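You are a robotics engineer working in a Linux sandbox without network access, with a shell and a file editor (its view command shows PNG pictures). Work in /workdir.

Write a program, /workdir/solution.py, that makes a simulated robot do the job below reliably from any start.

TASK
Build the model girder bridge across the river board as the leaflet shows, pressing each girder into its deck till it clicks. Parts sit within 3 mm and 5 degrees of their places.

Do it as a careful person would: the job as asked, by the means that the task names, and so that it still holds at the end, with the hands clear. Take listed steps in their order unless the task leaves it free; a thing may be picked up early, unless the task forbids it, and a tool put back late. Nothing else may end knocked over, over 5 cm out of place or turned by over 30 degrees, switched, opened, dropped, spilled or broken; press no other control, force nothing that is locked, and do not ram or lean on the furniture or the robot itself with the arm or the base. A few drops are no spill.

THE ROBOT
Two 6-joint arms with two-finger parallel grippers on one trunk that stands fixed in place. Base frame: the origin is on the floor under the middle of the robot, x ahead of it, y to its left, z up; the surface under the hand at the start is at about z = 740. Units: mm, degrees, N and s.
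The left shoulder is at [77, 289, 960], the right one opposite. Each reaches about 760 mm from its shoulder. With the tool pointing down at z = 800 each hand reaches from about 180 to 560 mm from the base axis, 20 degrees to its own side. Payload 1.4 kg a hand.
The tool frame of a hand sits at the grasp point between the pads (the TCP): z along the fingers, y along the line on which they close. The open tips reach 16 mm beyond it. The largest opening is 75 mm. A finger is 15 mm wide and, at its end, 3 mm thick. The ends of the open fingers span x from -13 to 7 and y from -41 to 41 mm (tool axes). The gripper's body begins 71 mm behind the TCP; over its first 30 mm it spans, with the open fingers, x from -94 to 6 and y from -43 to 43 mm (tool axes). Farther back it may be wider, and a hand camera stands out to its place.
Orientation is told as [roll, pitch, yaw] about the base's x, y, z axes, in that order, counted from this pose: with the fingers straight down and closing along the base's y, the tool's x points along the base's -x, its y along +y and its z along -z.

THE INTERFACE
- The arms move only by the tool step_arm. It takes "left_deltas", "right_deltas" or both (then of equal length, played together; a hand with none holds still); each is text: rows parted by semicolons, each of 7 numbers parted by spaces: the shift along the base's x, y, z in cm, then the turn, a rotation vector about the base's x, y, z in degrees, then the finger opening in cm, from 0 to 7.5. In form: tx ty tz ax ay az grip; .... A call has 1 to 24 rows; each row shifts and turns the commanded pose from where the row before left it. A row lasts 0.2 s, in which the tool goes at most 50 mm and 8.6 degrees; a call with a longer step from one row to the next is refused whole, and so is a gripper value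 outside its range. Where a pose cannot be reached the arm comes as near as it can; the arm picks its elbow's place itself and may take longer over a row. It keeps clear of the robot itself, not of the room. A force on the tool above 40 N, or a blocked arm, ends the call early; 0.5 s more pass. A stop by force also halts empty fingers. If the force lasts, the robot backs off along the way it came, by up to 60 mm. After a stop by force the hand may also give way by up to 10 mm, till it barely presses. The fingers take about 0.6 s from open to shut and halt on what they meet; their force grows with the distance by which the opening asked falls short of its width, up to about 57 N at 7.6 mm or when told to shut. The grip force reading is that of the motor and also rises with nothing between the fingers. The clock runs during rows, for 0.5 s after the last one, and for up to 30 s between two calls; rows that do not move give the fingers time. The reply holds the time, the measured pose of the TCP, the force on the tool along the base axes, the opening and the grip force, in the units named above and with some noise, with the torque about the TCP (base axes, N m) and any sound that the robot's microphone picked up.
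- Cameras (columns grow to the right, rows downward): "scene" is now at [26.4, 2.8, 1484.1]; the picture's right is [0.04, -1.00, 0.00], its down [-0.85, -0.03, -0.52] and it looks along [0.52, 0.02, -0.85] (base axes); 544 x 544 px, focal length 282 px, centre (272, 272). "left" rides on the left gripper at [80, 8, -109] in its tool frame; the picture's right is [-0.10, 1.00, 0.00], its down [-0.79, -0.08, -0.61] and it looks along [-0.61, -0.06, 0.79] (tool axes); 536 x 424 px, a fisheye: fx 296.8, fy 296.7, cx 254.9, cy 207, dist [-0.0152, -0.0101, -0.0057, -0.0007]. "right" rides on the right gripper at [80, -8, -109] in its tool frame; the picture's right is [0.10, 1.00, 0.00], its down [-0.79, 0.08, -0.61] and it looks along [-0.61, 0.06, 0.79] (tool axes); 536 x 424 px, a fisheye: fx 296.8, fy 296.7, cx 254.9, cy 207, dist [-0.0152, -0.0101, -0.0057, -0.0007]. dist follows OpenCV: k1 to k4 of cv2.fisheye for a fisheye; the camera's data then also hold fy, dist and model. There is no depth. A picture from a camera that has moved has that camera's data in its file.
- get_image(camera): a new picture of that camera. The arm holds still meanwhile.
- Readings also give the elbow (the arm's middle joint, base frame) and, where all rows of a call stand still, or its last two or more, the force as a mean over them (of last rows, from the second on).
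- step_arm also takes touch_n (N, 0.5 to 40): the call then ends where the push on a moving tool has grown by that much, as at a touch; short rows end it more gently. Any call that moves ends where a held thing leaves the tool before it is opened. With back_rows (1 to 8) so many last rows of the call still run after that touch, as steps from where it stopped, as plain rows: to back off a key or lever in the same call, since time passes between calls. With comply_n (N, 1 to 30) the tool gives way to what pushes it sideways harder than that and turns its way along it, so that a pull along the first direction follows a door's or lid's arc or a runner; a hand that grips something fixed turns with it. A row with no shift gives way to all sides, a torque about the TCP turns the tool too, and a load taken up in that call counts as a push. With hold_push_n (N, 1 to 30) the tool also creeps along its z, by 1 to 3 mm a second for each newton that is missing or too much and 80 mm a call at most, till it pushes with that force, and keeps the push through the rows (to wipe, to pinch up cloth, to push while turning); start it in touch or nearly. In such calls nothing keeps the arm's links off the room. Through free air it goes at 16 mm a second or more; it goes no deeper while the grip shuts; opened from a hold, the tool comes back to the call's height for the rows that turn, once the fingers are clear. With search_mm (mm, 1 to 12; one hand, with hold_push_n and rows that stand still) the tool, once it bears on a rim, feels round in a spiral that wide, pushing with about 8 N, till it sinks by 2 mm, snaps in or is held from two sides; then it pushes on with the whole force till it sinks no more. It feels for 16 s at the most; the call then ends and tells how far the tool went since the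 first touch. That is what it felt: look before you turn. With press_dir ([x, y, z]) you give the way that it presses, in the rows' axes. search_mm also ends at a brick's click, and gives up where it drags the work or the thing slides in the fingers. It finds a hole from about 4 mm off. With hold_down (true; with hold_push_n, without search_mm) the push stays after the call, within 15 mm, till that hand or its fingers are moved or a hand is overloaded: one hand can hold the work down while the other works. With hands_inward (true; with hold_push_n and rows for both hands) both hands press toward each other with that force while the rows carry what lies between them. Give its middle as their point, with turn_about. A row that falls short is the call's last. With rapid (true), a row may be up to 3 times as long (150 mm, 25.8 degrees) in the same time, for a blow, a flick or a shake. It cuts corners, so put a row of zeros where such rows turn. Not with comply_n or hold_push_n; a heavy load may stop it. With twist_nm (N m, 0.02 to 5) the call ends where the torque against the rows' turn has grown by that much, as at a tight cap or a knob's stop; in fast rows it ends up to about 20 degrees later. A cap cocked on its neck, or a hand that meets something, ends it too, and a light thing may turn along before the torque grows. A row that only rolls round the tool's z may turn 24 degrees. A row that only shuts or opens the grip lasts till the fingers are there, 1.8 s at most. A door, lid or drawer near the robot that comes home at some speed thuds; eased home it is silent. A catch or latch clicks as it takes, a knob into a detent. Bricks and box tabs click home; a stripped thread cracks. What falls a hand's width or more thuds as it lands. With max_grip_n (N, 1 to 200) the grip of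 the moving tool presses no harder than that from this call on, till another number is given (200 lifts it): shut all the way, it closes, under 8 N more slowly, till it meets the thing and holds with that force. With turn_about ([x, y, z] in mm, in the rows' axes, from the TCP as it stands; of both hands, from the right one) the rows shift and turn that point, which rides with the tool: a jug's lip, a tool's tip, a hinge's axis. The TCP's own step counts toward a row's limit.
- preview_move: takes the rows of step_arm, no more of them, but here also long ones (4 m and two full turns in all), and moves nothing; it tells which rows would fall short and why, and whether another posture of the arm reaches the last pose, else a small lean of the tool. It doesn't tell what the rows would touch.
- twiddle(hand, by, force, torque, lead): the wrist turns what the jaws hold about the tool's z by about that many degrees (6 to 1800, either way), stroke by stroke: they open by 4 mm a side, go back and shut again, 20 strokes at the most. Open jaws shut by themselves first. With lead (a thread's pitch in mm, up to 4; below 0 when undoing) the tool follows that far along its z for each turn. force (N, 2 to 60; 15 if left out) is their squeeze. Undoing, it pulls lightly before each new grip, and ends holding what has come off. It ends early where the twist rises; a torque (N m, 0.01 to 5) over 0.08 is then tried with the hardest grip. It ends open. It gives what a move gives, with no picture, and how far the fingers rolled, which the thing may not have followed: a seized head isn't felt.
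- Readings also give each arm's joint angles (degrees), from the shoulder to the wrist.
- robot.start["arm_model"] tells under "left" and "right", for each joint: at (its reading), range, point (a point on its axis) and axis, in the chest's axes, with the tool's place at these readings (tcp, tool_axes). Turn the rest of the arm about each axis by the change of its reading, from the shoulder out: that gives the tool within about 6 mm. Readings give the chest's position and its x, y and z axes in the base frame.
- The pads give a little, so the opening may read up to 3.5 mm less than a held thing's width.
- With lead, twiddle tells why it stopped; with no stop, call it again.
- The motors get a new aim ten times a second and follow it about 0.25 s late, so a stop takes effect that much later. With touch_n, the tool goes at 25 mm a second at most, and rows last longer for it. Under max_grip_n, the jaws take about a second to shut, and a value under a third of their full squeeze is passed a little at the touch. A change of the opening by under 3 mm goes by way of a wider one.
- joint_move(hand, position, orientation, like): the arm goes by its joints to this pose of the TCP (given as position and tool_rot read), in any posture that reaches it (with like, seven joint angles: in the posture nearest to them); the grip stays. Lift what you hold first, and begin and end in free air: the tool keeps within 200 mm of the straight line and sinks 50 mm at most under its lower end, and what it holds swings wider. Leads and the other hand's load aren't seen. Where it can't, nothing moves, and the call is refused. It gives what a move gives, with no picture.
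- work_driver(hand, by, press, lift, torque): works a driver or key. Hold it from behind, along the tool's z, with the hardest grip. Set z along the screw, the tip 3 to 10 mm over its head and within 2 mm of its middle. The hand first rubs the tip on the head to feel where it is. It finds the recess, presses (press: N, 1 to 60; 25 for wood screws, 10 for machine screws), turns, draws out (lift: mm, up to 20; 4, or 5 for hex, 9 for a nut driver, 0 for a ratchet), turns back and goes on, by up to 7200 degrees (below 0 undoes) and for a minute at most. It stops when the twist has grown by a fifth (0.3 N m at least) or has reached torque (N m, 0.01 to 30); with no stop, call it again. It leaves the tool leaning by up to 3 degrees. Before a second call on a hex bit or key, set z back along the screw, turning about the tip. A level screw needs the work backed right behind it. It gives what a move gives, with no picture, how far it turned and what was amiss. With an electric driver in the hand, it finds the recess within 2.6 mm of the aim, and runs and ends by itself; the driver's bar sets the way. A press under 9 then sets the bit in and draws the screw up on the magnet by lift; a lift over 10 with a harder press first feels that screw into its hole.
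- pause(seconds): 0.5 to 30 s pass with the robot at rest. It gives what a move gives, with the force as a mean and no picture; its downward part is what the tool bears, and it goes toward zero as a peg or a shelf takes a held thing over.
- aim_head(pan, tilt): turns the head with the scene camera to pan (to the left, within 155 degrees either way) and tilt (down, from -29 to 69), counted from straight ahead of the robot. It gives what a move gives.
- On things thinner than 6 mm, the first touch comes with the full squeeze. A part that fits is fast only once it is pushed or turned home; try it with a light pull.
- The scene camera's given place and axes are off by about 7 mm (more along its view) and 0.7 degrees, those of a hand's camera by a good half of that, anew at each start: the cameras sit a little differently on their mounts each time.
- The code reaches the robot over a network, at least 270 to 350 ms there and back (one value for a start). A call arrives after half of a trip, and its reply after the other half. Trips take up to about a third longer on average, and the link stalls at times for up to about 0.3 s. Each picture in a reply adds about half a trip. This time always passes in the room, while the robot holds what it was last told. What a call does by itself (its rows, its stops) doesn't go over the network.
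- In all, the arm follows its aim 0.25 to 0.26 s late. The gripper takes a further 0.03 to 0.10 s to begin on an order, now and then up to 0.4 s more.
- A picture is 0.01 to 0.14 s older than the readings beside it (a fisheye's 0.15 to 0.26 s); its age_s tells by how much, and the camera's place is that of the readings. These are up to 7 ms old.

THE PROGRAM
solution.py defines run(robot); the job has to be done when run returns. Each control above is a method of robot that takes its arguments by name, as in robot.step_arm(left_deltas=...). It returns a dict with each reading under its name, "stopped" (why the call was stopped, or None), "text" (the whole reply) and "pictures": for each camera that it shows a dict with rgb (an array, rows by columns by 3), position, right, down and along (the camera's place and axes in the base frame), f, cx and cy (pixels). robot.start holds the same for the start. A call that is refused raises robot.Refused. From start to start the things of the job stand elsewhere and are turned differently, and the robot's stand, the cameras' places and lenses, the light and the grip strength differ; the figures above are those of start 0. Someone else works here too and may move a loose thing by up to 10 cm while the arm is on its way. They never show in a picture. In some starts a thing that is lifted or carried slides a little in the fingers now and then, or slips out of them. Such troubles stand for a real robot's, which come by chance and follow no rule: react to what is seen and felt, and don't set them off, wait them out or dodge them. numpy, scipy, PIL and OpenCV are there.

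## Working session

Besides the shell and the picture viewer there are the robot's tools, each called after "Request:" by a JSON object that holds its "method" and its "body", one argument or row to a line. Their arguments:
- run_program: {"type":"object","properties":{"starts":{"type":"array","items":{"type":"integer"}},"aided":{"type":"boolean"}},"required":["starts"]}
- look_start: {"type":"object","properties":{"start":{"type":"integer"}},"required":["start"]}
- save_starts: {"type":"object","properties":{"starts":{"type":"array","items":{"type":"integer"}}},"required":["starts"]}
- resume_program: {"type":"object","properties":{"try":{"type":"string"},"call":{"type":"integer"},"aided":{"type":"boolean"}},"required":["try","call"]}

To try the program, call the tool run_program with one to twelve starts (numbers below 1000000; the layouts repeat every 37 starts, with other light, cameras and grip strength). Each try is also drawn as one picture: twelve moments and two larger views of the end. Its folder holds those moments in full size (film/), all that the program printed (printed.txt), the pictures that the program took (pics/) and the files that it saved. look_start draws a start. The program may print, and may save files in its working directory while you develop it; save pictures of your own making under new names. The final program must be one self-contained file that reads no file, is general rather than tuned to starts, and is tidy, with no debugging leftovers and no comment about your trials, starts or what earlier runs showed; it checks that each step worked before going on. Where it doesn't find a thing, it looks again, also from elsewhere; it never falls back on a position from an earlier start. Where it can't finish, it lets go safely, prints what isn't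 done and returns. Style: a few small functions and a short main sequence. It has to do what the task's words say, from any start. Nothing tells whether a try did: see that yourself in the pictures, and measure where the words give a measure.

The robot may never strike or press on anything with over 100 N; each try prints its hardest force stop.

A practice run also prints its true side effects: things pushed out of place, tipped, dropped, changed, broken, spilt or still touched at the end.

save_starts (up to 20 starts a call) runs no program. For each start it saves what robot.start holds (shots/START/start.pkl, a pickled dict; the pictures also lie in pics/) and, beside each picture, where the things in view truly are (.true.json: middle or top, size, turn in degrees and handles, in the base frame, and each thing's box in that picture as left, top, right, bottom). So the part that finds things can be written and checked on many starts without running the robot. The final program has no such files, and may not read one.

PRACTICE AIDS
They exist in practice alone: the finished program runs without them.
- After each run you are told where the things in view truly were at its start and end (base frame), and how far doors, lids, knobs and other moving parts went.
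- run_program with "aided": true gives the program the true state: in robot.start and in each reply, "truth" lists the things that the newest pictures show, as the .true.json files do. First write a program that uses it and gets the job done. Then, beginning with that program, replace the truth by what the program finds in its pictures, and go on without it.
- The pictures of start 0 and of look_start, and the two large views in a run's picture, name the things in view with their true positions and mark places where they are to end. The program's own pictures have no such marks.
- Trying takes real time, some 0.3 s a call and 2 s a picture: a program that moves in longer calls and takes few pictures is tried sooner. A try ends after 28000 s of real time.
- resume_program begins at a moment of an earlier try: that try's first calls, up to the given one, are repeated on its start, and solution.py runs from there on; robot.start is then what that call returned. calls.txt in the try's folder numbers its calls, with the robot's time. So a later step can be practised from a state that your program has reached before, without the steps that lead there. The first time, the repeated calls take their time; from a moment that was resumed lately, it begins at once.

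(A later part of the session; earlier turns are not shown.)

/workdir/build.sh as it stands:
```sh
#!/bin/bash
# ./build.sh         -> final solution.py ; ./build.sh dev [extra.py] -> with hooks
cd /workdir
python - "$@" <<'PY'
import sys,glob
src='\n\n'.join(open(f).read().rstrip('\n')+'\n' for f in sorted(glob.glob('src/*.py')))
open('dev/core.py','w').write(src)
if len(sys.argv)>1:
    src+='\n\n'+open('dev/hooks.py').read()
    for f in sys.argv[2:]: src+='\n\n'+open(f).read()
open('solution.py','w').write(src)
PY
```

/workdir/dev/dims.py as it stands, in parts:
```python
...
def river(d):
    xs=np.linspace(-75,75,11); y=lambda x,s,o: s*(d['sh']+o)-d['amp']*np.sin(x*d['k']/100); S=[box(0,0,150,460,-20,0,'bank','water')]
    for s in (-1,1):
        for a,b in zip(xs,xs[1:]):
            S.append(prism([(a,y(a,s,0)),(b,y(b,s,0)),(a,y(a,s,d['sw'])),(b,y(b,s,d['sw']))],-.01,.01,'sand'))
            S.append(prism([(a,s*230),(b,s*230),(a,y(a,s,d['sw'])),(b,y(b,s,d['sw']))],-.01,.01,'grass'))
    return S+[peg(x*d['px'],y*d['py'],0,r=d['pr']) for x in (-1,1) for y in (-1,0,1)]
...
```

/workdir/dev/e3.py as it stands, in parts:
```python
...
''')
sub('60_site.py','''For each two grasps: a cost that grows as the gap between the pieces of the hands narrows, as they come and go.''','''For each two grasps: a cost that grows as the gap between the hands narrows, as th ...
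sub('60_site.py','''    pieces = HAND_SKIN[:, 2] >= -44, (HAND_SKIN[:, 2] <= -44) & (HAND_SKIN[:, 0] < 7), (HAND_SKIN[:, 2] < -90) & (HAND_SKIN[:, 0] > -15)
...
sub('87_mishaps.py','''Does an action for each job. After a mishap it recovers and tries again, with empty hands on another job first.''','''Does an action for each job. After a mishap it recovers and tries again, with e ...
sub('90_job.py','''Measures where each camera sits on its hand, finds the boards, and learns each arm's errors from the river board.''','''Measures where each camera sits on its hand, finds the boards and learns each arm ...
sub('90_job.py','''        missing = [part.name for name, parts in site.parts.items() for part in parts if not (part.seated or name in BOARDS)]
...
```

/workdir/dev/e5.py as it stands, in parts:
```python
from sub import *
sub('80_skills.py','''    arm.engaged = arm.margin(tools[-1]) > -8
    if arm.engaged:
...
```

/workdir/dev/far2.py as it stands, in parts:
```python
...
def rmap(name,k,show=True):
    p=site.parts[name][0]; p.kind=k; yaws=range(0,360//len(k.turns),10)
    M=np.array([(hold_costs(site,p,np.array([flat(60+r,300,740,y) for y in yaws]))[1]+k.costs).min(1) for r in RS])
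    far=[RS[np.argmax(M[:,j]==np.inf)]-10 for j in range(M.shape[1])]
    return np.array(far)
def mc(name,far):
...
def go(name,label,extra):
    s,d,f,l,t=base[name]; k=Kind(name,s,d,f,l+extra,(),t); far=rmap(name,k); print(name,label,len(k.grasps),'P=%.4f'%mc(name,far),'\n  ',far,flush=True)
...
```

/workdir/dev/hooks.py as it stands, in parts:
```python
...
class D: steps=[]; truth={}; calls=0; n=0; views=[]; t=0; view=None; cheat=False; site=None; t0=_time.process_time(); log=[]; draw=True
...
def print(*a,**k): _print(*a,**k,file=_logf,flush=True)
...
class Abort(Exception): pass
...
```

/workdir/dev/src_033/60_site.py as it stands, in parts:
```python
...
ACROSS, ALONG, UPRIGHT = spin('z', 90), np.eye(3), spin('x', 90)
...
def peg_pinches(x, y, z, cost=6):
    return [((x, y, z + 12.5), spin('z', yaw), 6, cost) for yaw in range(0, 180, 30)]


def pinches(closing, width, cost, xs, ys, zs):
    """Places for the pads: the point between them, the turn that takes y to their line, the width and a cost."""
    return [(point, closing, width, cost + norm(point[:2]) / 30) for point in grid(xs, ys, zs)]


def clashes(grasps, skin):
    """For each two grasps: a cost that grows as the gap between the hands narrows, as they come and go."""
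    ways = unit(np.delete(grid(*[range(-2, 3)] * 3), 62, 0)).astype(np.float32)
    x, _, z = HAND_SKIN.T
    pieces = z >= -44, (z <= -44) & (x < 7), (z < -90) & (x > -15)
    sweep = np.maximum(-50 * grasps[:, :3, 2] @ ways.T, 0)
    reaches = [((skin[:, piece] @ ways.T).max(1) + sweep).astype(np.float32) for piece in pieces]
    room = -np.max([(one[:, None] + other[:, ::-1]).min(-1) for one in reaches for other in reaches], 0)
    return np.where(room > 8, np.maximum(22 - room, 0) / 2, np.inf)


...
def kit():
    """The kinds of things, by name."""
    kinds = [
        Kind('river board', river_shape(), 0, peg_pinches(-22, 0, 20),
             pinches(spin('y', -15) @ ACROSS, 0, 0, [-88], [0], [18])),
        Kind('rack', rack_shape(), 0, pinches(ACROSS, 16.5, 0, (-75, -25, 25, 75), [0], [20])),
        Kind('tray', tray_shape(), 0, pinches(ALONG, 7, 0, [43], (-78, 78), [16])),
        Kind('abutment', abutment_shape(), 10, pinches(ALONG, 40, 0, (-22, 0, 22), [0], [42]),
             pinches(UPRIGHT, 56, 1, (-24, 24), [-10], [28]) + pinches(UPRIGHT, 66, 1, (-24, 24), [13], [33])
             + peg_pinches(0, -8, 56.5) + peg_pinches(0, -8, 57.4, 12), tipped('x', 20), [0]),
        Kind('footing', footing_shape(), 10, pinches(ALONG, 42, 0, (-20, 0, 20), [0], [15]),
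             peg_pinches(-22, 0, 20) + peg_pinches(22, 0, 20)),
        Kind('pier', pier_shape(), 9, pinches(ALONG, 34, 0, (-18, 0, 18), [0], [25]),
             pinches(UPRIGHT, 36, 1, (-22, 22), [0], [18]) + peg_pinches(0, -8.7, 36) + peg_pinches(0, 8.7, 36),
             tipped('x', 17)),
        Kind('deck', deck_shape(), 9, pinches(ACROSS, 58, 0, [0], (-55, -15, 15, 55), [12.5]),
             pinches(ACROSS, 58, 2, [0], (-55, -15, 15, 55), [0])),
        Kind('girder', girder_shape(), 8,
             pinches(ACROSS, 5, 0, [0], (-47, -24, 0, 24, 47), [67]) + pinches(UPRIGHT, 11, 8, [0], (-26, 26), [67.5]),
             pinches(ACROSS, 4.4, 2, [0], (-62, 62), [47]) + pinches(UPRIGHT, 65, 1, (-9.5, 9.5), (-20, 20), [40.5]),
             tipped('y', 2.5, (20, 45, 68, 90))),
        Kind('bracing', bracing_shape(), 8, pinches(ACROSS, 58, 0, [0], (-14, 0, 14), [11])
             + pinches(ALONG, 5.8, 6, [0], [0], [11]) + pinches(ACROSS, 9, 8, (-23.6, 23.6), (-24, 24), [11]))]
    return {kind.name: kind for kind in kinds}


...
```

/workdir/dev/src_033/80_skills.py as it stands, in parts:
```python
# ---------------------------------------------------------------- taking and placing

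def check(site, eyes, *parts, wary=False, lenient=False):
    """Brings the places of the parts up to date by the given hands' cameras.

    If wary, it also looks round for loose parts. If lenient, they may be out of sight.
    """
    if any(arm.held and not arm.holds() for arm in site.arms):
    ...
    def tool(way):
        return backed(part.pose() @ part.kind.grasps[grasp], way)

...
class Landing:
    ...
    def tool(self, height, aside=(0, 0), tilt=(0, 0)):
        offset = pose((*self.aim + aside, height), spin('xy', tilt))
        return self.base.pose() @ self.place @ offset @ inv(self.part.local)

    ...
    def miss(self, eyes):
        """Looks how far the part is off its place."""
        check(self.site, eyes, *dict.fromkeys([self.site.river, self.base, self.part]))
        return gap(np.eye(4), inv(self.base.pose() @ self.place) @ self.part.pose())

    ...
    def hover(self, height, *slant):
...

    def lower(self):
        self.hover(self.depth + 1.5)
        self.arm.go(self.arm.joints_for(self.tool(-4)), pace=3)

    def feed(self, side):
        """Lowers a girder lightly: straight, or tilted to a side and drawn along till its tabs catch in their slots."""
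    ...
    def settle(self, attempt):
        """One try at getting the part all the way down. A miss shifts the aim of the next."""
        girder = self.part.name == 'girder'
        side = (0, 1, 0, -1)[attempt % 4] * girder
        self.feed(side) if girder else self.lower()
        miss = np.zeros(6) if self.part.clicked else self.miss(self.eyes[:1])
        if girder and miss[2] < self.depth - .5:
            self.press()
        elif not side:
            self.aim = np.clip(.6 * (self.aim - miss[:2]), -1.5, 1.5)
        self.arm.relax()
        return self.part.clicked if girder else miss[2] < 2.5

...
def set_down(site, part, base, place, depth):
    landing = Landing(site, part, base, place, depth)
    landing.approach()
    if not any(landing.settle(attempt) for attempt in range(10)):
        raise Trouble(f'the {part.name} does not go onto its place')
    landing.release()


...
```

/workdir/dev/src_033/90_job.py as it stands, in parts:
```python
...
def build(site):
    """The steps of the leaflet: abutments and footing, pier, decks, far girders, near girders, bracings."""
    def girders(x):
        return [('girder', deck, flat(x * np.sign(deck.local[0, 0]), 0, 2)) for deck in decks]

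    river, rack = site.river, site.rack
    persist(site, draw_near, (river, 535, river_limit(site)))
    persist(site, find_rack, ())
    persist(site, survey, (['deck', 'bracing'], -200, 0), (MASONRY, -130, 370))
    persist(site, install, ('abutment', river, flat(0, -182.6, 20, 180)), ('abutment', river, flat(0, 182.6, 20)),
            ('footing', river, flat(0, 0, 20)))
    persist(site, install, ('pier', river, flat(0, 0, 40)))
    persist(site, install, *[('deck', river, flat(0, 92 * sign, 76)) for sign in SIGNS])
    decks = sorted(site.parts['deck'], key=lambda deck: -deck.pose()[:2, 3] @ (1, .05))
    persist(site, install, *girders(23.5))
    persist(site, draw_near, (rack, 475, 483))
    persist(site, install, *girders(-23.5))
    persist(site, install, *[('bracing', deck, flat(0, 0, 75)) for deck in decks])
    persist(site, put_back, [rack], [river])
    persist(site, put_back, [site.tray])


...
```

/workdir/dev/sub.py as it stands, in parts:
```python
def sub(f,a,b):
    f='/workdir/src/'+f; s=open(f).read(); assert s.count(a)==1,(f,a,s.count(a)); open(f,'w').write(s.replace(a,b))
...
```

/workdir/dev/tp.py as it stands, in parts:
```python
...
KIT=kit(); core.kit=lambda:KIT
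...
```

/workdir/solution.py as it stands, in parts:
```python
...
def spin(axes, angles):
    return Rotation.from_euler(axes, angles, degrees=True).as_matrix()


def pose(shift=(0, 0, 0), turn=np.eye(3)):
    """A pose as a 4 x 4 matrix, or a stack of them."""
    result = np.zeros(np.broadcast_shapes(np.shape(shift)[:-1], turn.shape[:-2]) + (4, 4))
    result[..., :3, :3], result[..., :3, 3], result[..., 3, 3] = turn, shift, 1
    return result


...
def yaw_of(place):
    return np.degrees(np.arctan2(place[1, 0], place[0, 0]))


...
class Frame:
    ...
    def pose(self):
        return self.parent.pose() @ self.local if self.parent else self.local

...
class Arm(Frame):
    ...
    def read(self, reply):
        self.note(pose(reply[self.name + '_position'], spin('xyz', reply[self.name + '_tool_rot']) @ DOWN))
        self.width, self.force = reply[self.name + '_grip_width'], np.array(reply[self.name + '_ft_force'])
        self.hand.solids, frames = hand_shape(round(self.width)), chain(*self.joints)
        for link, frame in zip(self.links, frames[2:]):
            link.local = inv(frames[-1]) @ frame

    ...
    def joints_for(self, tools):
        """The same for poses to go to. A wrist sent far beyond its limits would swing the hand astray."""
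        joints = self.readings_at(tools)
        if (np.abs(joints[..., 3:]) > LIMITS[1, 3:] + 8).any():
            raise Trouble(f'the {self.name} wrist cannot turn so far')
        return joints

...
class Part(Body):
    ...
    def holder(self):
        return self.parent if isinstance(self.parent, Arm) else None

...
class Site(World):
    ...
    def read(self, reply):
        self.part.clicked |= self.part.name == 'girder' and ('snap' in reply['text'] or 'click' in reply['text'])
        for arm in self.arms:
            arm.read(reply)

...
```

```bash
cd /workdir/dev; cat sub.py; cat drop.py; cat > e6.py <<'E'
from sub import *
sub('60_site.py','''def clashes(''','''def wall_pinches():
    """For an abutment too far off for other grasps. Those that close askew may only turn it to a handier angle."""
    slants = (ALONG, 15, 24), (spin('z', 30), 24, 34), (spin('z', -30), 24, 34)
    return [pinch for slant in slants for pinch in pinches(*slant, (-27, 27), [11.5], [68])]


def clashes(''')
sub('60_site.py','''peg_pinches(0, -8, 57.4, 12), tipped''','''peg_pinches(0, -8, 57.4, 12) + wall_pinches(), tipped''')
sub('90_job.py','92 * sign','92.5 * sign')
sub('80_skills.py','''    def lower(self):
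        self.hover(self.depth + 1.5)
        self.arm.go(self.arm.joints_for(self.tool(-4)), pace=3)
''','''    def lower(self, aside):
        self.hover(self.depth + 1.5, aside)
        self.arm.go(self.arm.joints_for(self.tool(-4, aside)), pace=3)
''')
sub('80_skills.py','''        side = (0, 1, 0, -1)[attempt % 4] * girder
        self.feed(side) if girder else self.lower()
''','''        side, aside = (0, 1, 0, -1)[attempt % 4] * girder, SEEKING[attempt] * (not girder)
        self.feed(side) if girder else self.lower(aside)
''')
sub('80_skills.py','''.6 * (self.aim - miss[:2])''','''.6 * (self.aim + aside - miss[:2])''')
sub('80_skills.py','''for attempt in range(10)):''','''for attempt in range(len(SEEKING))):''')
sub('80_skills.py','''taking and placing

''','''taking and placing

# How far beside its place, as that is seen, a part is lowered at each try.
SEEKING = np.array([(0, 0)] * 3 + [(0, 2), (0, -2), (2, 0), (-2, 0), (0, 3.5), (0, -3.5), (0, 0)])


''')
E
python e6.py; cd ..; ./build.sh; diff dev/solution_032.py solution.py; cp dev/solution_032.py solution.py; cd dev; python - <<'E'
from far2 import *
k=KIT['abutment']; far=rmap('abutment',k); print(len(k.grasps),mc('abutment',far),far)
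for w in (15,24): print(w,(k.widths==w).sum(),k.costs[k.widths==w].round())
E
```

```text
def sub(f,a,b):
    f='/workdir/src/'+f; s=open(f).read(); assert s.count(a)==1,(f,a,s.count(a)); open(f,'w').write(s.replace(a,b))
def between(f,a,b,new):
    f='/workdir/src/'+f; s=open(f).read(); i=s.index(a); j=s.index(b,i) if b else len(s); open(f,'w').write(s[:i]+new+s[j:])
# ================= dev: forced drops
D.plan=None; D.drop=False
_rng=None
_sw2=Arm.swing
def _swd(s,*tools):
    global _rng
    if s.held and not D.site.mishaps:
        if D.plan is None:
            _rng=np.random.default_rng(int(abs(D.site.river.home[0,3])*1000)%100000)
            D.plan={'m':_rng.integers(4),'deck':_rng.integers(2),'girder':_rng.integers(4),'bracing':_rng.integers(2)}
        k='m' if s.held.name in MASONRY else s.held.name
        D.drop=D.plan[k]==0; D.plan[k]-=1
    try: return _sw2(s,*tools)
    finally: D.drop=False
Arm.swing=_swd
_go=Arm.go
def _god(s,goal,arch=(0,0,0),pace=40):
    if not D.drop: return _go(s,goal,arch,pace)
    D.drop=False; goal=feasible(goal)
    tools=[chain(*j)[-1] for j in s.way(goal,20,arch)]
    way=s.way(goal,int(21*max(stride(a,b,pace) for a,b in zip(tools,tools[1:])))+1,arch)
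    k=max(1,int(len(way)*_rng.uniform(.15,1))-1); part=s.held; w=s.width
    if k>20: s.play(way[:k-20]); way=way[k-20:]; k=20
    rows=s.rows
    def cut(tools):
        (key,text),=rows(tools).items(); R=text.split(';'); n=max(len(R)-3,0)
        return {key:';'.join(R[:n]+[' '.join(r.split()[:6]+['%.1f'%min(7.5,w/10+2.5)]) for r in R[n:]])}
    s.rows=cut
    try: s.play(way[:k+2])
    except Trouble: pass
    del s.rows
    s.opening=min(75,w+25); s.play([s.rest]*3); s.opening=0; s.play([s.rest]*4); s.rest=s.joints
    print('   FORCED',D.calls,part.name,'at',middle_of(part),'row',k,len(way),'w',s.width)
    raise Trouble('forced drop')
Arm.go=_god
def recover(site):
    D.troubles+=1
    print('   TRUTH',[(t['centre'],t['yaw'],t['tilt']) for t in D.truth if t['name']==NAMES[site.part.name]])
    if site.mishaps>6 or D.troubles>20 or D.calls>1800: raise Abort('too many troubles')
    _recover(site)
    print('   TRUTH',[(t['centre'],t['yaw'],t['tilt']) for t in D.truth if t['name']==NAMES[site.part.name]])
885a886,891
> def wall_pinches():
>     """For an abutment too far off for other grasps. Those that close askew may only turn it to a handier angle."""
>     slants = (ALONG, 15, 24), (spin('z', 30), 24, 34), (spin('z', -30), 24, 34)
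>     return [pinch for slant in slants for pinch in pinches(*slant, (-27, 27), [11.5], [68])]
> 
> 
937c943
<              + peg_pinches(0, -8, 56.5) + peg_pinches(0, -8, 57.4, 12), tipped('x', 20), [0]),
---
>              + peg_pinches(0, -8, 56.5) + peg_pinches(0, -8, 57.4, 12) + wall_pinches(), tipped('x', 20), [0]),
1297a1304,1307
> # How far beside its place, as that is seen, a part is lowered at each try.
> SEEKING = np.array([(0, 0)] * 3 + [(0, 2), (0, -2), (2, 0), (-2, 0), (0, 3.5), (0, -3.5), (0, 0)])
> 
> 
1416,1418c1426,1428
<     def lower(self):
<         self.hover(self.depth + 1.5)
<         self.arm.go(self.arm.joints_for(self.tool(-4)), pace=3)
---
>     def lower(self, aside):
>         self.hover(self.depth + 1.5, aside)
>         self.arm.go(self.arm.joints_for(self.tool(-4, aside)), pace=3)
1446,1447c1456,1457
<         side = (0, 1, 0, -1)[attempt % 4] * girder
<         self.feed(side) if girder else self.lower()
---
>         side, aside = (0, 1, 0, -1)[attempt % 4] * girder, SEEKING[attempt] * (not girder)
>         self.feed(side) if girder else self.lower(aside)
1452c1462
<             self.aim = np.clip(.6 * (self.aim - miss[:2]), -1.5, 1.5)
---
>             self.aim = np.clip(.6 * (self.aim + aside - miss[:2]), -1.5, 1.5)
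1475c1485
<     if not any(landing.settle(attempt) for attempt in range(10)):
---
>     if not any(landing.settle(attempt) for attempt in range(len(SEEKING))):
1754c1764
<     persist(site, install, *[('deck', river, flat(0, 92 * sign, 76)) for sign in SIGNS])
---
>     persist(site, install, *[('deck', river, flat(0, 92.5 * sign, 76)) for sign in SIGNS])
612 0.0073243243243243245 [770 770 770 770 770 760 740 700 710 710 710 710 740 760 770 770 770 770 770 760 760 760 750 750 750 750 750 750 750 750 750 750 750 760 760 760]
15 48 [31. 25. 28. 33. 32. 32. 34. 34. 31. 31. 26. 26. 25. 25. 25. 25. 25. 25. 25. 25. 25. 25. 26. 32. 31. 25. 33. 28. 32. 32. 34. 34. 31. 31. 26. 26. 25. 25. 25. 25. 25. 25. 25. 25. 25. 25. 26. 32.]
24 86 [35. 38. 42. 44. 44. 41. 41. 36. 36. 35. 35. 37. 35. 41. 35. 35. 35. 35. 41. 39. 35. 35. 38. 42. 44. 44. 41. 41. 37. 36. 35. 35. 35. 35. 37. 35. 41. 35. 35. 35. 38. 41. 42. 41. 39. 35. 35. 38. 42.
 44. 41. 44. 37. 41. 35. 36. 35. 35. 37. 35. 41. 35. 35. 35. 35. 38. 41. 42. 35. 38. 42. 44. 44. 41. 41. 36. 36. 35. 35. 35. 37. 35. 41. 35. 35. 35.]
```

```bash
cd /workdir; cat > dev/wall.py <<'E'
# ================= dev: forced wall pinches and a biased deck
D.force=[15,24]
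_ch2=cheapest
def cheapest(site,part,costs):
    natural=abs(site.river.home[0,3]-579)<12 and abs(site.river.home[1,3]+77)<14
    if part.name=='abutment' and not natural and D.force and not part.holder() and part.pose()[2,3]<750 and not site.mishaps:
        c=np.where(part.kind.widths==D.force[-1],costs,np.inf)
        if c.min()<np.inf: print('   FORCED width',D.force.pop(),part.pose()[:3,3],yaw_of(part.pose())); costs=c
    return _ch2(site,part,costs)
_sd=set_down
def set_down(site,part,base,place,depth):
    if part.name=='deck' and sum(d.seated for d in site.parts['deck']):
        place=pose((0,-3*np.sign(place[1,3]),0))@place; print('   BIASED')
    _sd(site,part,base,place,depth)
_in2=install
def install(site,name,base,seat):
    if name=='girder': raise Abort('enough')
    _in2(site,name,base,seat)
E
./build.sh dev dev/wall.py; python -c "import ast;ast.parse(open('solution.py').read())"; rm -f log.txt
```

```text
(no output)
```

Request:
{"method": "run_program", "body": {
  "starts": [1002,10,6,28],
  "aided": true
}}

```text
start 1002: the program ran to its end; ended at 870 s after 442 calls; force stops 0; side effects: none; picture: runs/034_start1002/film.png
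truly, at the start (base frame, mm): river board middle [579.0, -77.0, 755.0], turned -92.0 degrees; stone abutment middle [687.0, 215.0, 773.0], turned 74.0 degrees; stone abutment middle [654.0, 383.0, 773.0], turned 157.0 degrees; pointed pier footing middle [372.0, 300.0, 760.0], turned -67.0 degrees; stone pier middle [407.0, 183.0, 766.0], turned -84.0 degrees; top bracing middle [342.0, -145.0, 757.0], turned -90.0 degrees; top bracing middle [342.0, 5.0, 757.0], turned -90.0 degrees; bridge deck middle [317.0, -304.0, 752.0], turned 79.0 degrees; bridge deck middle [428.0, 38.0, 760.0], turned -90.0 degrees; lattice girder middle [448.0, -457.0, 787.0], turned -85.0 degrees; lattice girder middle [498.0, -453.0, 787.0], turned -85.0 degrees; lattice girder middle [548.0, -449.0, 787.0], turned -85.0 degrees; lattice girder middle [598.0, -444.0, 787.0], turned -85.0 degrees; deck board middle [385.0, -70.0, 746.0], turned -90.0 degrees; girder board middle [523.0, -451.0, 750.0], turned -85.0 degrees; masonry board middle [491.0, 285.0, 743.0], turned -83.0 degrees
truly, at the end (base frame, mm): river board middle [542.0, -78.0, 755.0], turned -91.0 degrees; stone abutment middle [540.0, -261.0, 793.0], turned -91.0 degrees; stone abutment middle [546.0, 103.0, 793.0], turned 89.0 degrees; pointed pier footing middle [543.0, -79.0, 774.0], turned -91.0 degrees; stone pier middle [543.0, -79.0, 802.0], turned -91.0 degrees; top bracing middle [329.0, -145.0, 757.0], turned -90.0 degrees; top bracing middle [330.0, 5.0, 757.0], turned -90.0 degrees; bridge deck middle [545.0, 13.0, 823.0], turned 89.0 degrees; bridge deck middle [542.0, -171.0, 823.0], turned -91.0 degrees; lattice girder middle [448.0, -457.0, 787.0], turned -85.0 degrees; lattice girder middle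 [598.0, -444.0, 787.0], turned -85.0 degrees; deck board middle [371.0, -70.0, 746.0], turned -90.0 degrees; masonry board middle [491.0, 285.0, 743.0], turned -83.0 degrees; bridge leaflet middle [806.0, -176.0, 873.0], turned -84.0 degrees
troubles 0 seated 6
ENDED Abort('enough')
calls 442 t 869.6 cpu 226

start 10: the program ran to its end; ended at 1007 s after 495 calls; force stops 0; side effects: none; picture: runs/034_start10/film.png
truly, at the start (base frame, mm): river board middle [589.0, 32.0, 755.0], turned -94.0 degrees; stone abutment middle [717.0, 489.0, 773.0], turned -140.0 degrees; stone abutment middle [467.0, 450.0, 779.0], turned -154.0 degrees; pointed pier footing middle [571.0, 308.0, 760.0], turned 87.0 degrees; stone pier middle [408.0, 294.0, 768.0], turned 94.0 degrees; top bracing middle [352.0, -48.0, 757.0], turned -88.0 degrees; top bracing middle [347.0, 101.0, 757.0], turned -88.0 degrees; bridge deck middle [439.0, -78.0, 760.0], turned -88.0 degrees; bridge deck middle [431.0, 137.0, 760.0], turned -88.0 degrees; lattice girder middle [444.0, -374.0, 787.0], turned -89.0 degrees; lattice girder middle [494.0, -374.0, 787.0], turned -89.0 degrees; lattice girder middle [544.0, -373.0, 787.0], turned -89.0 degrees; lattice girder middle [594.0, -372.0, 787.0], turned -89.0 degrees; deck board middle [392.0, 28.0, 746.0], turned -88.0 degrees; girder board middle [519.0, -373.0, 750.0], turned -89.0 degrees; masonry board middle [482.0, 370.0, 743.0], turned -90.0 degrees
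truly, at the end (base frame, mm): river board middle [535.0, 31.0, 755.0], turned -90.0 degrees; stone abutment middle [534.0, -152.0, 793.0], turned -91.0 degrees; stone abutment middle [537.0, 212.0, 793.0], turned 90.0 degrees; pointed pier footing middle [536.0, 31.0, 774.0], turned 90.0 degrees; stone pier middle [536.0, 30.0, 802.0], turned 90.0 degrees; top bracing middle [318.0, -45.0, 757.0], turned -90.0 degrees; top bracing middle [319.0, 106.0, 757.0], turned -91.0 degrees; bridge deck middle [536.0, -62.0, 823.0], turned -91.0 degrees; bridge deck middle [537.0, 122.0, 823.0], turned -90.0 degrees; lattice girder middle [444.0, -374.0, 787.0], turned -89.0 degrees; lattice girder middle [494.0, -374.0, 787.0], turned -89.0 degrees; lattice girder middle [544.0, -373.0, 787.0], turned -89.0 degrees; lattice girder middle [594.0, -372.0, 787.0], turned -89.0 degrees; deck board middle [358.0, 30.0, 746.0], turned -91.0 degrees; masonry board middle [482.0, 370.0, 743.0], turned -90.0 degrees; bridge leaflet middle [807.0, 46.0, 873.0], turned -86.0 degrees
troubles 2 seated 6
ENDED Abort('enough')
calls 495 t 1006.5 cpu 260

start 6: the program ran to its end; ended at 764 s after 377 calls; force stops 0; side effects: none; picture: runs/034_start6/film.png
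truly, at the start (base frame, mm): river board middle [570.0, 80.0, 755.0], turned -90.0 degrees; stone abutment middle [507.0, 456.0, 779.0], turned 88.0 degrees; stone abutment middle [676.0, 568.0, 773.0], turned -76.0 degrees; pointed pier footing middle [359.0, 538.0, 754.0], turned -99.0 degrees; stone pier middle [385.0, 376.0, 768.0], turned 175.0 degrees; top bracing middle [342.0, 5.0, 757.0], turned -90.0 degrees; top bracing middle [342.0, 155.0, 757.0], turned -90.0 degrees; bridge deck middle [428.0, -28.0, 760.0], turned -90.0 degrees; bridge deck middle [428.0, 188.0, 760.0], turned -90.0 degrees; lattice girder middle [453.0, -330.0, 787.0], turned -71.0 degrees; lattice girder middle [501.0, -314.0, 787.0], turned -71.0 degrees; lattice girder middle [548.0, -298.0, 787.0], turned -71.0 degrees; lattice girder middle [596.0, -282.0, 787.0], turned -71.0 degrees; deck board middle [385.0, 80.0, 746.0], turned -90.0 degrees; masonry board middle [495.0, 414.0, 743.0], turned -93.0 degrees; girder board middle [524.0, -306.0, 750.0], turned -71.0 degrees
truly, at the end (base frame, mm): river board middle [538.0, 78.0, 755.0], turned -89.0 degrees; stone abutment middle [534.0, 259.0, 793.0], turned 91.0 degrees; stone abutment middle [543.0, -105.0, 793.0], turned -89.0 degrees; pointed pier footing middle [539.0, 77.0, 774.0], turned -88.0 degrees; stone pier middle [539.0, 77.0, 802.0], turned 92.0 degrees; top bracing middle [320.0, 5.0, 757.0], turned -90.0 degrees; top bracing middle [320.0, 155.0, 757.0], turned -90.0 degrees; bridge deck middle [536.0, 169.0, 823.0], turned -88.0 degrees; bridge deck middle [542.0, -15.0, 823.0], turned -89.0 degrees; lattice girder middle [453.0, -330.0, 787.0], turned -71.0 degrees; lattice girder middle [501.0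, -314.0, 787.0], turned -71.0 degrees; lattice girder middle [548.0, -298.0, 787.0], turned -71.0 degrees; lattice girder middle [596.0, -282.0, 787.0], turned -71.0 degrees; deck board middle [361.0, 80.0, 746.0], turned -90.0 degrees; masonry board middle [495.0, 414.0, 743.0], turned -93.0 degrees; bridge leaflet middle [798.0, 166.0, 873.0], turned -97.0 degrees
troubles 1 seated 6
ENDED Abort('enough')
calls 377 t 763.3 cpu 204

start 28: the program ran to its end; ended at 881 s after 456 calls; force stops 0; side effects: none; picture: runs/034_start28/film.png
truly, at the start (base frame, mm): river board middle [570.0, 130.0, 755.0], turned -90.0 degrees; stone abutment middle [470.0, 422.0, 779.0], turned -146.0 degrees; stone abutment middle [688.0, 493.0, 773.0], turned 79.0 degrees; pointed pier footing middle [375.0, 562.0, 759.0], turned -65.0 degrees; stone pier middle [389.0, 396.0, 768.0], turned 1.0 degrees; top bracing middle [342.0, 55.0, 757.0], turned -90.0 degrees; top bracing middle [342.0, 205.0, 757.0], turned -90.0 degrees; bridge deck middle [428.0, 22.0, 760.0], turned -90.0 degrees; bridge deck middle [428.0, 238.0, 760.0], turned -90.0 degrees; lattice girder middle [432.0, -225.0, 787.0], turned -98.0 degrees; lattice girder middle [482.0, -232.0, 787.0], turned -98.0 degrees; lattice girder middle [531.0, -239.0, 787.0], turned -98.0 degrees; lattice girder middle [580.0, -246.0, 787.0], turned -98.0 degrees; deck board middle [385.0, 130.0, 746.0], turned -90.0 degrees; girder board middle [506.0, -235.0, 750.0], turned -98.0 degrees
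truly, at the end (base frame, mm): river board middle [546.0, 130.0, 755.0], turned -87.0 degrees; stone abutment middle [554.0, -52.0, 793.0], turned -87.0 degrees; stone abutment middle [538.0, 312.0, 793.0], turned 93.0 degrees; pointed pier footing middle [546.0, 130.0, 774.0], turned -87.0 degrees; stone pier middle [546.0, 130.0, 802.0], turned -87.0 degrees; top bracing middle [328.0, 55.0, 757.0], turned -90.0 degrees; top bracing middle [328.0, 205.0, 757.0], turned -90.0 degrees; bridge deck middle [542.0, 221.0, 823.0], turned -88.0 degrees; bridge deck middle [550.0, 37.0, 823.0], turned -87.0 degrees; lattice girder middle [432.0, -225.0, 787.0], turned -98.0 degrees; lattice girder middle [482.0, -232.0, 787.0], turned -98.0 degrees; lattice girder middle [531.0, -239.0, 787.0], turned -98.0 degrees; lattice girder middle [580.0, -246.0, 787.0], turned -98.0 degrees; deck board middle [369.0, 130.0, 746.0], turned -90.0 degrees; masonry board middle [480.0, 471.0, 743.0], turned -89.0 degrees; bridge leaflet middle [843.0, 111.0, 873.0], turned -92.0 degrees
troubles 3 seated 6
ENDED Abort('enough')
calls 456 t 880.7 cpu 248
```

```bash
cd /workdir; for s in 1002 10 6 28; do echo "=== $s"; grep -n "Trying\|== install\|TRUTH\|take \|FORCED\|BIASED\|settle" runs/034_start$s/log.txt | cut -c1-200; done
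```

```text
=== 1002
23:  take river board right 14 7.3 [-22 0 32.5] [-0.9 0 -0.3] [0.3 0 -0.9]
159:== install abutment [0 -182.6 20] call 184 t 381.3 cpu 122
160:  take abutment left 100 15.0 [0 0 42] [-0.7 0.2 -0.6] [0.6 -0.2 -0.8]
181:   settle 0 True [-1.2 -0.8]
185:  take abutment right 103 0.6 [0 0 42] [0 -0.9 -0.5] [0 0.5 -0.9]
207:   settle 0 True [0.3 -0.2]
211:== install abutment [0 182.6 20] call 256 t 511.0 cpu 144
212:  take abutment left 26 11.8 [-22 0 42] [-0.3 -0.6 -0.8] [0.3 0.7 -0.6]
234:   settle 0 True [-1 0.3]
238:== install footing [0 0 20] call 288 t 571.8 cpu 156
239:  take footing left 94 15.4 [0 0 15] [-0.7 -0.3 -0.7] [0.6 0.3 -0.8]
260:   settle 0 True [0 0.1]
264:== install pier [0 0 40] call 314 t 621.9 cpu 170
265:  take pier right 104 2.1 [0 0 25] [-0.9 0 -0.3] [0.3 0.4 -0.9]
287:   settle 0 True [-0.5 0.1]
291:== install deck [0 -92.5 76] call 345 t 687.6 cpu 185
292:  take deck right 76 1.0 [0 -15 12.5] [0 -0.9 -0.4] [0 0.4 -0.9]
316:   settle 0 True [0 0]
320:== install deck [0 92.5 76] call 376 t 747.7 cpu 198
321:  take deck left 187 9.0 [0 55 12.5] [0.1 0.8 -0.6] [-0.1 -0.6 -0.8]
331:   BIASED
347:   settle 0 False [-0.8 1.5]
359:   settle 1 False [0.4 1.5]
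371:   settle 2 False [0 1.5]
383:   settle 3 True [-0.2 1]
=== 10
23:  take river board left 12 12.2 [-22 0 32.5] [-0.9 0.1 -0.5] [0.5 0 -0.9]
112:== install abutment [0 -182.6 20] call 154 t 296.9 cpu 75
113:   FORCED width 24 [479.5 453 746.6] 115.83027698091634
114:  take abutment left 552 52.4 [27 11.5 68] [-0.7 0.5 -0.5] [0.4 -0.3 -0.9]
122:Trying again: the fingers missed the abutment.
123:   TRUTH [([717.0, 489.0, 773.0], -140.0, 0), ([475.0, 466.0, 777.0], -121.0, 7)]
130:   TRUTH [([717.0, 489.0, 773.0], -140.0, 0), ([477.0, 469.0, 777.0], -119.0, 7)]
131:== install abutment [0 182.6 20] call 176 t 351.7 cpu 98
132:  take abutment left 109 16.8 [0 0 42] [-0.9 0.5 -0.1] [0 -0.1 -1]
153:   settle 0 True [-0.5 -0.7]
157:  take abutment left 102 0.3 [0 0 42] [0 0.9 -0.5] [0 -0.5 -0.9]
178:   settle 0 True [-0.3 0.1]
182:== install footing [0 0 20] call 238 t 486.4 cpu 129
183:  take footing left 29 3.3 [-20 0 15] [-0.9 0.1 -0.4] [0.4 0 -0.9]
204:   settle 0 False [-1.5 1.3]
214:   settle 1 True [-0.9 0.9]
218:== install abutment [0 -182.6 20] call 273 t 549.5 cpu 145
219:  take abutment left 455 54.8 [0 -8 69.9] [-0.4 -0.3 -0.9] [0.7 0.6 -0.5]
227:Trying again: the fingers missed the abutment.
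228:   TRUTH [([717.0, 489.0, 773.0], -140.0, 0), ([537.0, 213.0, 793.0], 90.0, 0)]
235:   TRUTH [([717.0, 489.0, 773.0], -140.0, 0), ([537.0, 213.0, 793.0], 90.0, 0)]
236:== install abutment [0 -182.6 20] call 295 t 599.4 cpu 167
237:  take abutment left 455 56.6 [0 -8 69.9] [-0.4 -0.3 -0.9] [0.7 0.6 -0.5]
258:   settle 0 True [0 0.8]
262:  take abutment left 101 11.7 [0 0 42] [-0.4 0.7 -0.6] [0.3 -0.6 -0.8]
283:   settle 0 True [1.5 0.4]
287:  take abutment right 103 0.1 [0 0 42] [-0.7 0.4 -0.5] [0.4 -0.3 -0.9]
309:   settle 0 True [0.3 -0.1]
313:== install pier [0 0 40] call 386 t 787.1 cpu 214
314:  take pier left 32 1.6 [-18 0 25] [-0.9 -0.1 -0.3] [0.3 0 -0.9]
336:   settle 0 True [-0.6 -0.4]
340:== install deck [0 -92.5 76] call 416 t 847.6 cpu 230
341:  take deck right 22 3.8 [0 -55 12.5] [0 -0.9 -0.3] [0 0.3 -0.9]
366:   settle 0 True [0.1 -0.5]
370:== install deck [0 92.5 76] call 452 t 920.7 cpu 243
371:  take deck left 144 2.1 [0 15 12.5] [0 -0.9 0.5] [0 -0.5 -0.9]
381:   BIASED
397:   settle 0 False [-0.8 1.5]
409:   settle 1 True [-0.5 -0.1]
=== 6
22:  take river board left 14 7.5 [-22 0 32.5] [-0.9 0 -0.3] [0.3 0 -0.9]
110:== install abutment [0 -182.6 20] call 142 t 279.0 cpu 80
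111:   FORCED width 24 [687.1 572 744.2] -166.3730116540084
112:  take abutment left 596 69.4 [27 11.5 68] [-0.3 0.1 -0.9] [0.9 -0.3 -0.3]
120:Trying again: the fingers missed the abutment.
121:   TRUTH [([507.0, 456.0, 779.0], 88.0, 0), ([690.0, 552.0, 773.0], -107.0, 0)]
128:   TRUTH [([507.0, 456.0, 779.0], 88.0, 0), ([690.0, 552.0, 773.0], -106.0, 0)]
129:== install abutment [0 182.6 20] call 161 t 324.3 cpu 102
130:  take abutment left 102 0.0 [0 0 42] [-0.9 0 -0.5] [0.5 0 -0.9]
151:   settle 0 True [-0.3 0.3]
155:== install footing [0 0 20] call 187 t 383.6 cpu 120
156:  take footing left 98 4.8 [0 0 15] [-0.9 0.1 -0.4] [0.4 -0.1 -0.9]
177:   settle 0 True [-0.1 -0.1]
181:== install abutment [0 -182.6 20] call 213 t 438.3 cpu 135
182:   FORCED width 15 [700.7 556.8 744.3] 163.5894672752599
183:  take abutment left 507 59.2 [27 11.5 68] [-0.3 0.1 -0.9] [0.9 -0.3 -0.3]
204:   settle 0 True [1.5 0.4]
208:  take abutment right 103 0.1 [0 0 42] [-0.9 0 -0.5] [0.5 0 -0.9]
230:   settle 0 True [0.5 0.4]
234:== install pier [0 0 40] call 276 t 558.3 cpu 158
235:  take pier left 105 0.8 [0 0 25] [-0.1 -0.9 -0.4] [0 0.4 -0.9]
257:   settle 0 True [-0.3 -0.2]
261:== install deck [0 -92.5 76] call 305 t 619.2 cpu 173
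262:  take deck left 200 6.2 [0 55 12.5] [0 -0.9 0.5] [0 -0.5 -0.9]
286:   settle 0 True [-0.5 0.4]
290:== install deck [0 92.5 76] call 334 t 676.0 cpu 186
291:  take deck left 135 2.2 [0 15 12.5] [0 0.9 -0.3] [0 -0.3 -0.9]
301:   BIASED
317:   settle 0 False [-0.3 0.7]
329:   settle 1 True [0.6 -0.6]
=== 28
23:  take river board left 16 4.7 [-22 0 32.5] [-1 0 -0.2] [0.2 0 -1]
103:== install abutment [0 -182.6 20] call 134 t 246.0 cpu 77
104:   FORCED width 24 [453.4 429.2 745.1] 125.23769063311885
105:  take abutment left 556 47.7 [27 11.5 68] [-0.9 0.4 -0.2] [0.2 -0.1 -1]
113:Trying again: the fingers missed the abutment.
114:   TRUTH [([478.0, 434.0, 779.0], -116.0, 0), ([688.0, 493.0, 773.0], 79.0, 0)]
121:   TRUTH [([478.0, 434.0, 779.0], -116.0, 0), ([688.0, 493.0, 773.0], 79.0, 0)]
122:== install abutment [0 182.6 20] call 154 t 293.8 cpu 100
123:  take abutment left 28 8.0 [-22 0 42] [-0.8 0.1 -0.6] [0.6 -0.1 -0.8]
126:Trying again: the abutment is not where it was.
127:   TRUTH [([478.0, 434.0, 779.0], -116.0, 0), ([714.0, 397.0, 773.0], 80.0, 0)]
134:   TRUTH [([478.0, 434.0, 779.0], -116.0, 0), ([714.0, 397.0, 773.0], 80.0, 0)]
135:== install footing [0 0 20] call 166 t 335.0 cpu 126
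136:  take footing left 31 3.5 [-20 0 15] [-0.9 -0.4 -0.1] [0.2 -0.1 -1]
157:   settle 0 True [0.1 0]
161:== install abutment [0 -182.6 20] call 193 t 394.7 cpu 143
162:   FORCED width 15 [463.3 442.3 745.4] 154.7576210708334
163:  take abutment left 513 42.1 [27 11.5 68] [-0.9 0.4 -0.2] [0.2 -0.1 -1]
184:   settle 0 True [-0.2 0.8]
188:  take abutment left 173 2.6 [22 0 42] [-0.7 0.3 -0.6] [0.6 -0.3 -0.8]
209:   settle 0 True [-0.3 0.1]
213:== install abutment [0 182.6 20] call 246 t 484.1 cpu 166
214:  take abutment left 24 19.1 [-22 0 42] [-0.5 0.1 -0.9] [0.9 -0.1 -0.5]
235:   settle 0 True [-1.5 0.1]
239:== install pier [0 0 40] call 273 t 533.5 cpu 178
240:  take pier left 104 0.3 [0 0 25] [0 -0.9 -0.3] [0 0.3 -0.9]
261:   settle 0 False [-1.1 1.1]
271:   settle 1 True [-0.9 0.3]
275:== install deck [0 -92.5 76] call 307 t 598.8 cpu 195
276:  take deck left 144 4.3 [0 15 12.5] [0 -0.9 0.5] [0 -0.5 -0.9]
300:   settle 0 True [0 0.4]
304:== install deck [0 92.5 76] call 337 t 654.2 cpu 208
305:  take deck left 77 1.4 [0 -15 12.5] [0 0.9 -0.3] [0 -0.3 -0.9]
315:   BIASED
331:   settle 0 False [-0.7 0.8]
343:   settle 1 False [-0.2 1.5]
344:Trying again: the left hand bears on something.
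345:   TRUTH [([545.0, 219.0, 835.0], -88.0, 2), ([551.0, 38.0, 823.0], -88.0, 0)]
346:   TRUTH [([532.0, 223.0, 845.0], -87.0, 5), ([550.0, 38.0, 823.0], -88.0, 0)]
347:== install deck [0 92.5 76] call 379 t 738.8 cpu 227
352:  take deck right 14 31.1 [0 -55 12.5] [0 -0.2 -1] [0 1 -0.2]
365:  take deck left 131 1.1 [0 15 12.5] [0 0.8 -0.7] [0 -0.7 -0.8]
374:   BIASED
391:   settle 0 False [-0.6 1.5]
403:   settle 1 True [-0.1 -0.1]
```

```bash
cd /workdir; ./build.sh; cp solution.py dev/solution_035.py; rm -rf dev/src_035; cp -r src dev/src_035; awk 'length>120' solution.py | wc -l; python -m pyflakes solution.py 2>&1 | head; python -c "import solution; print('ok')"; rm -rf __pycache__
```

```text
0
python3.13: No module named pyflakes
ok
```

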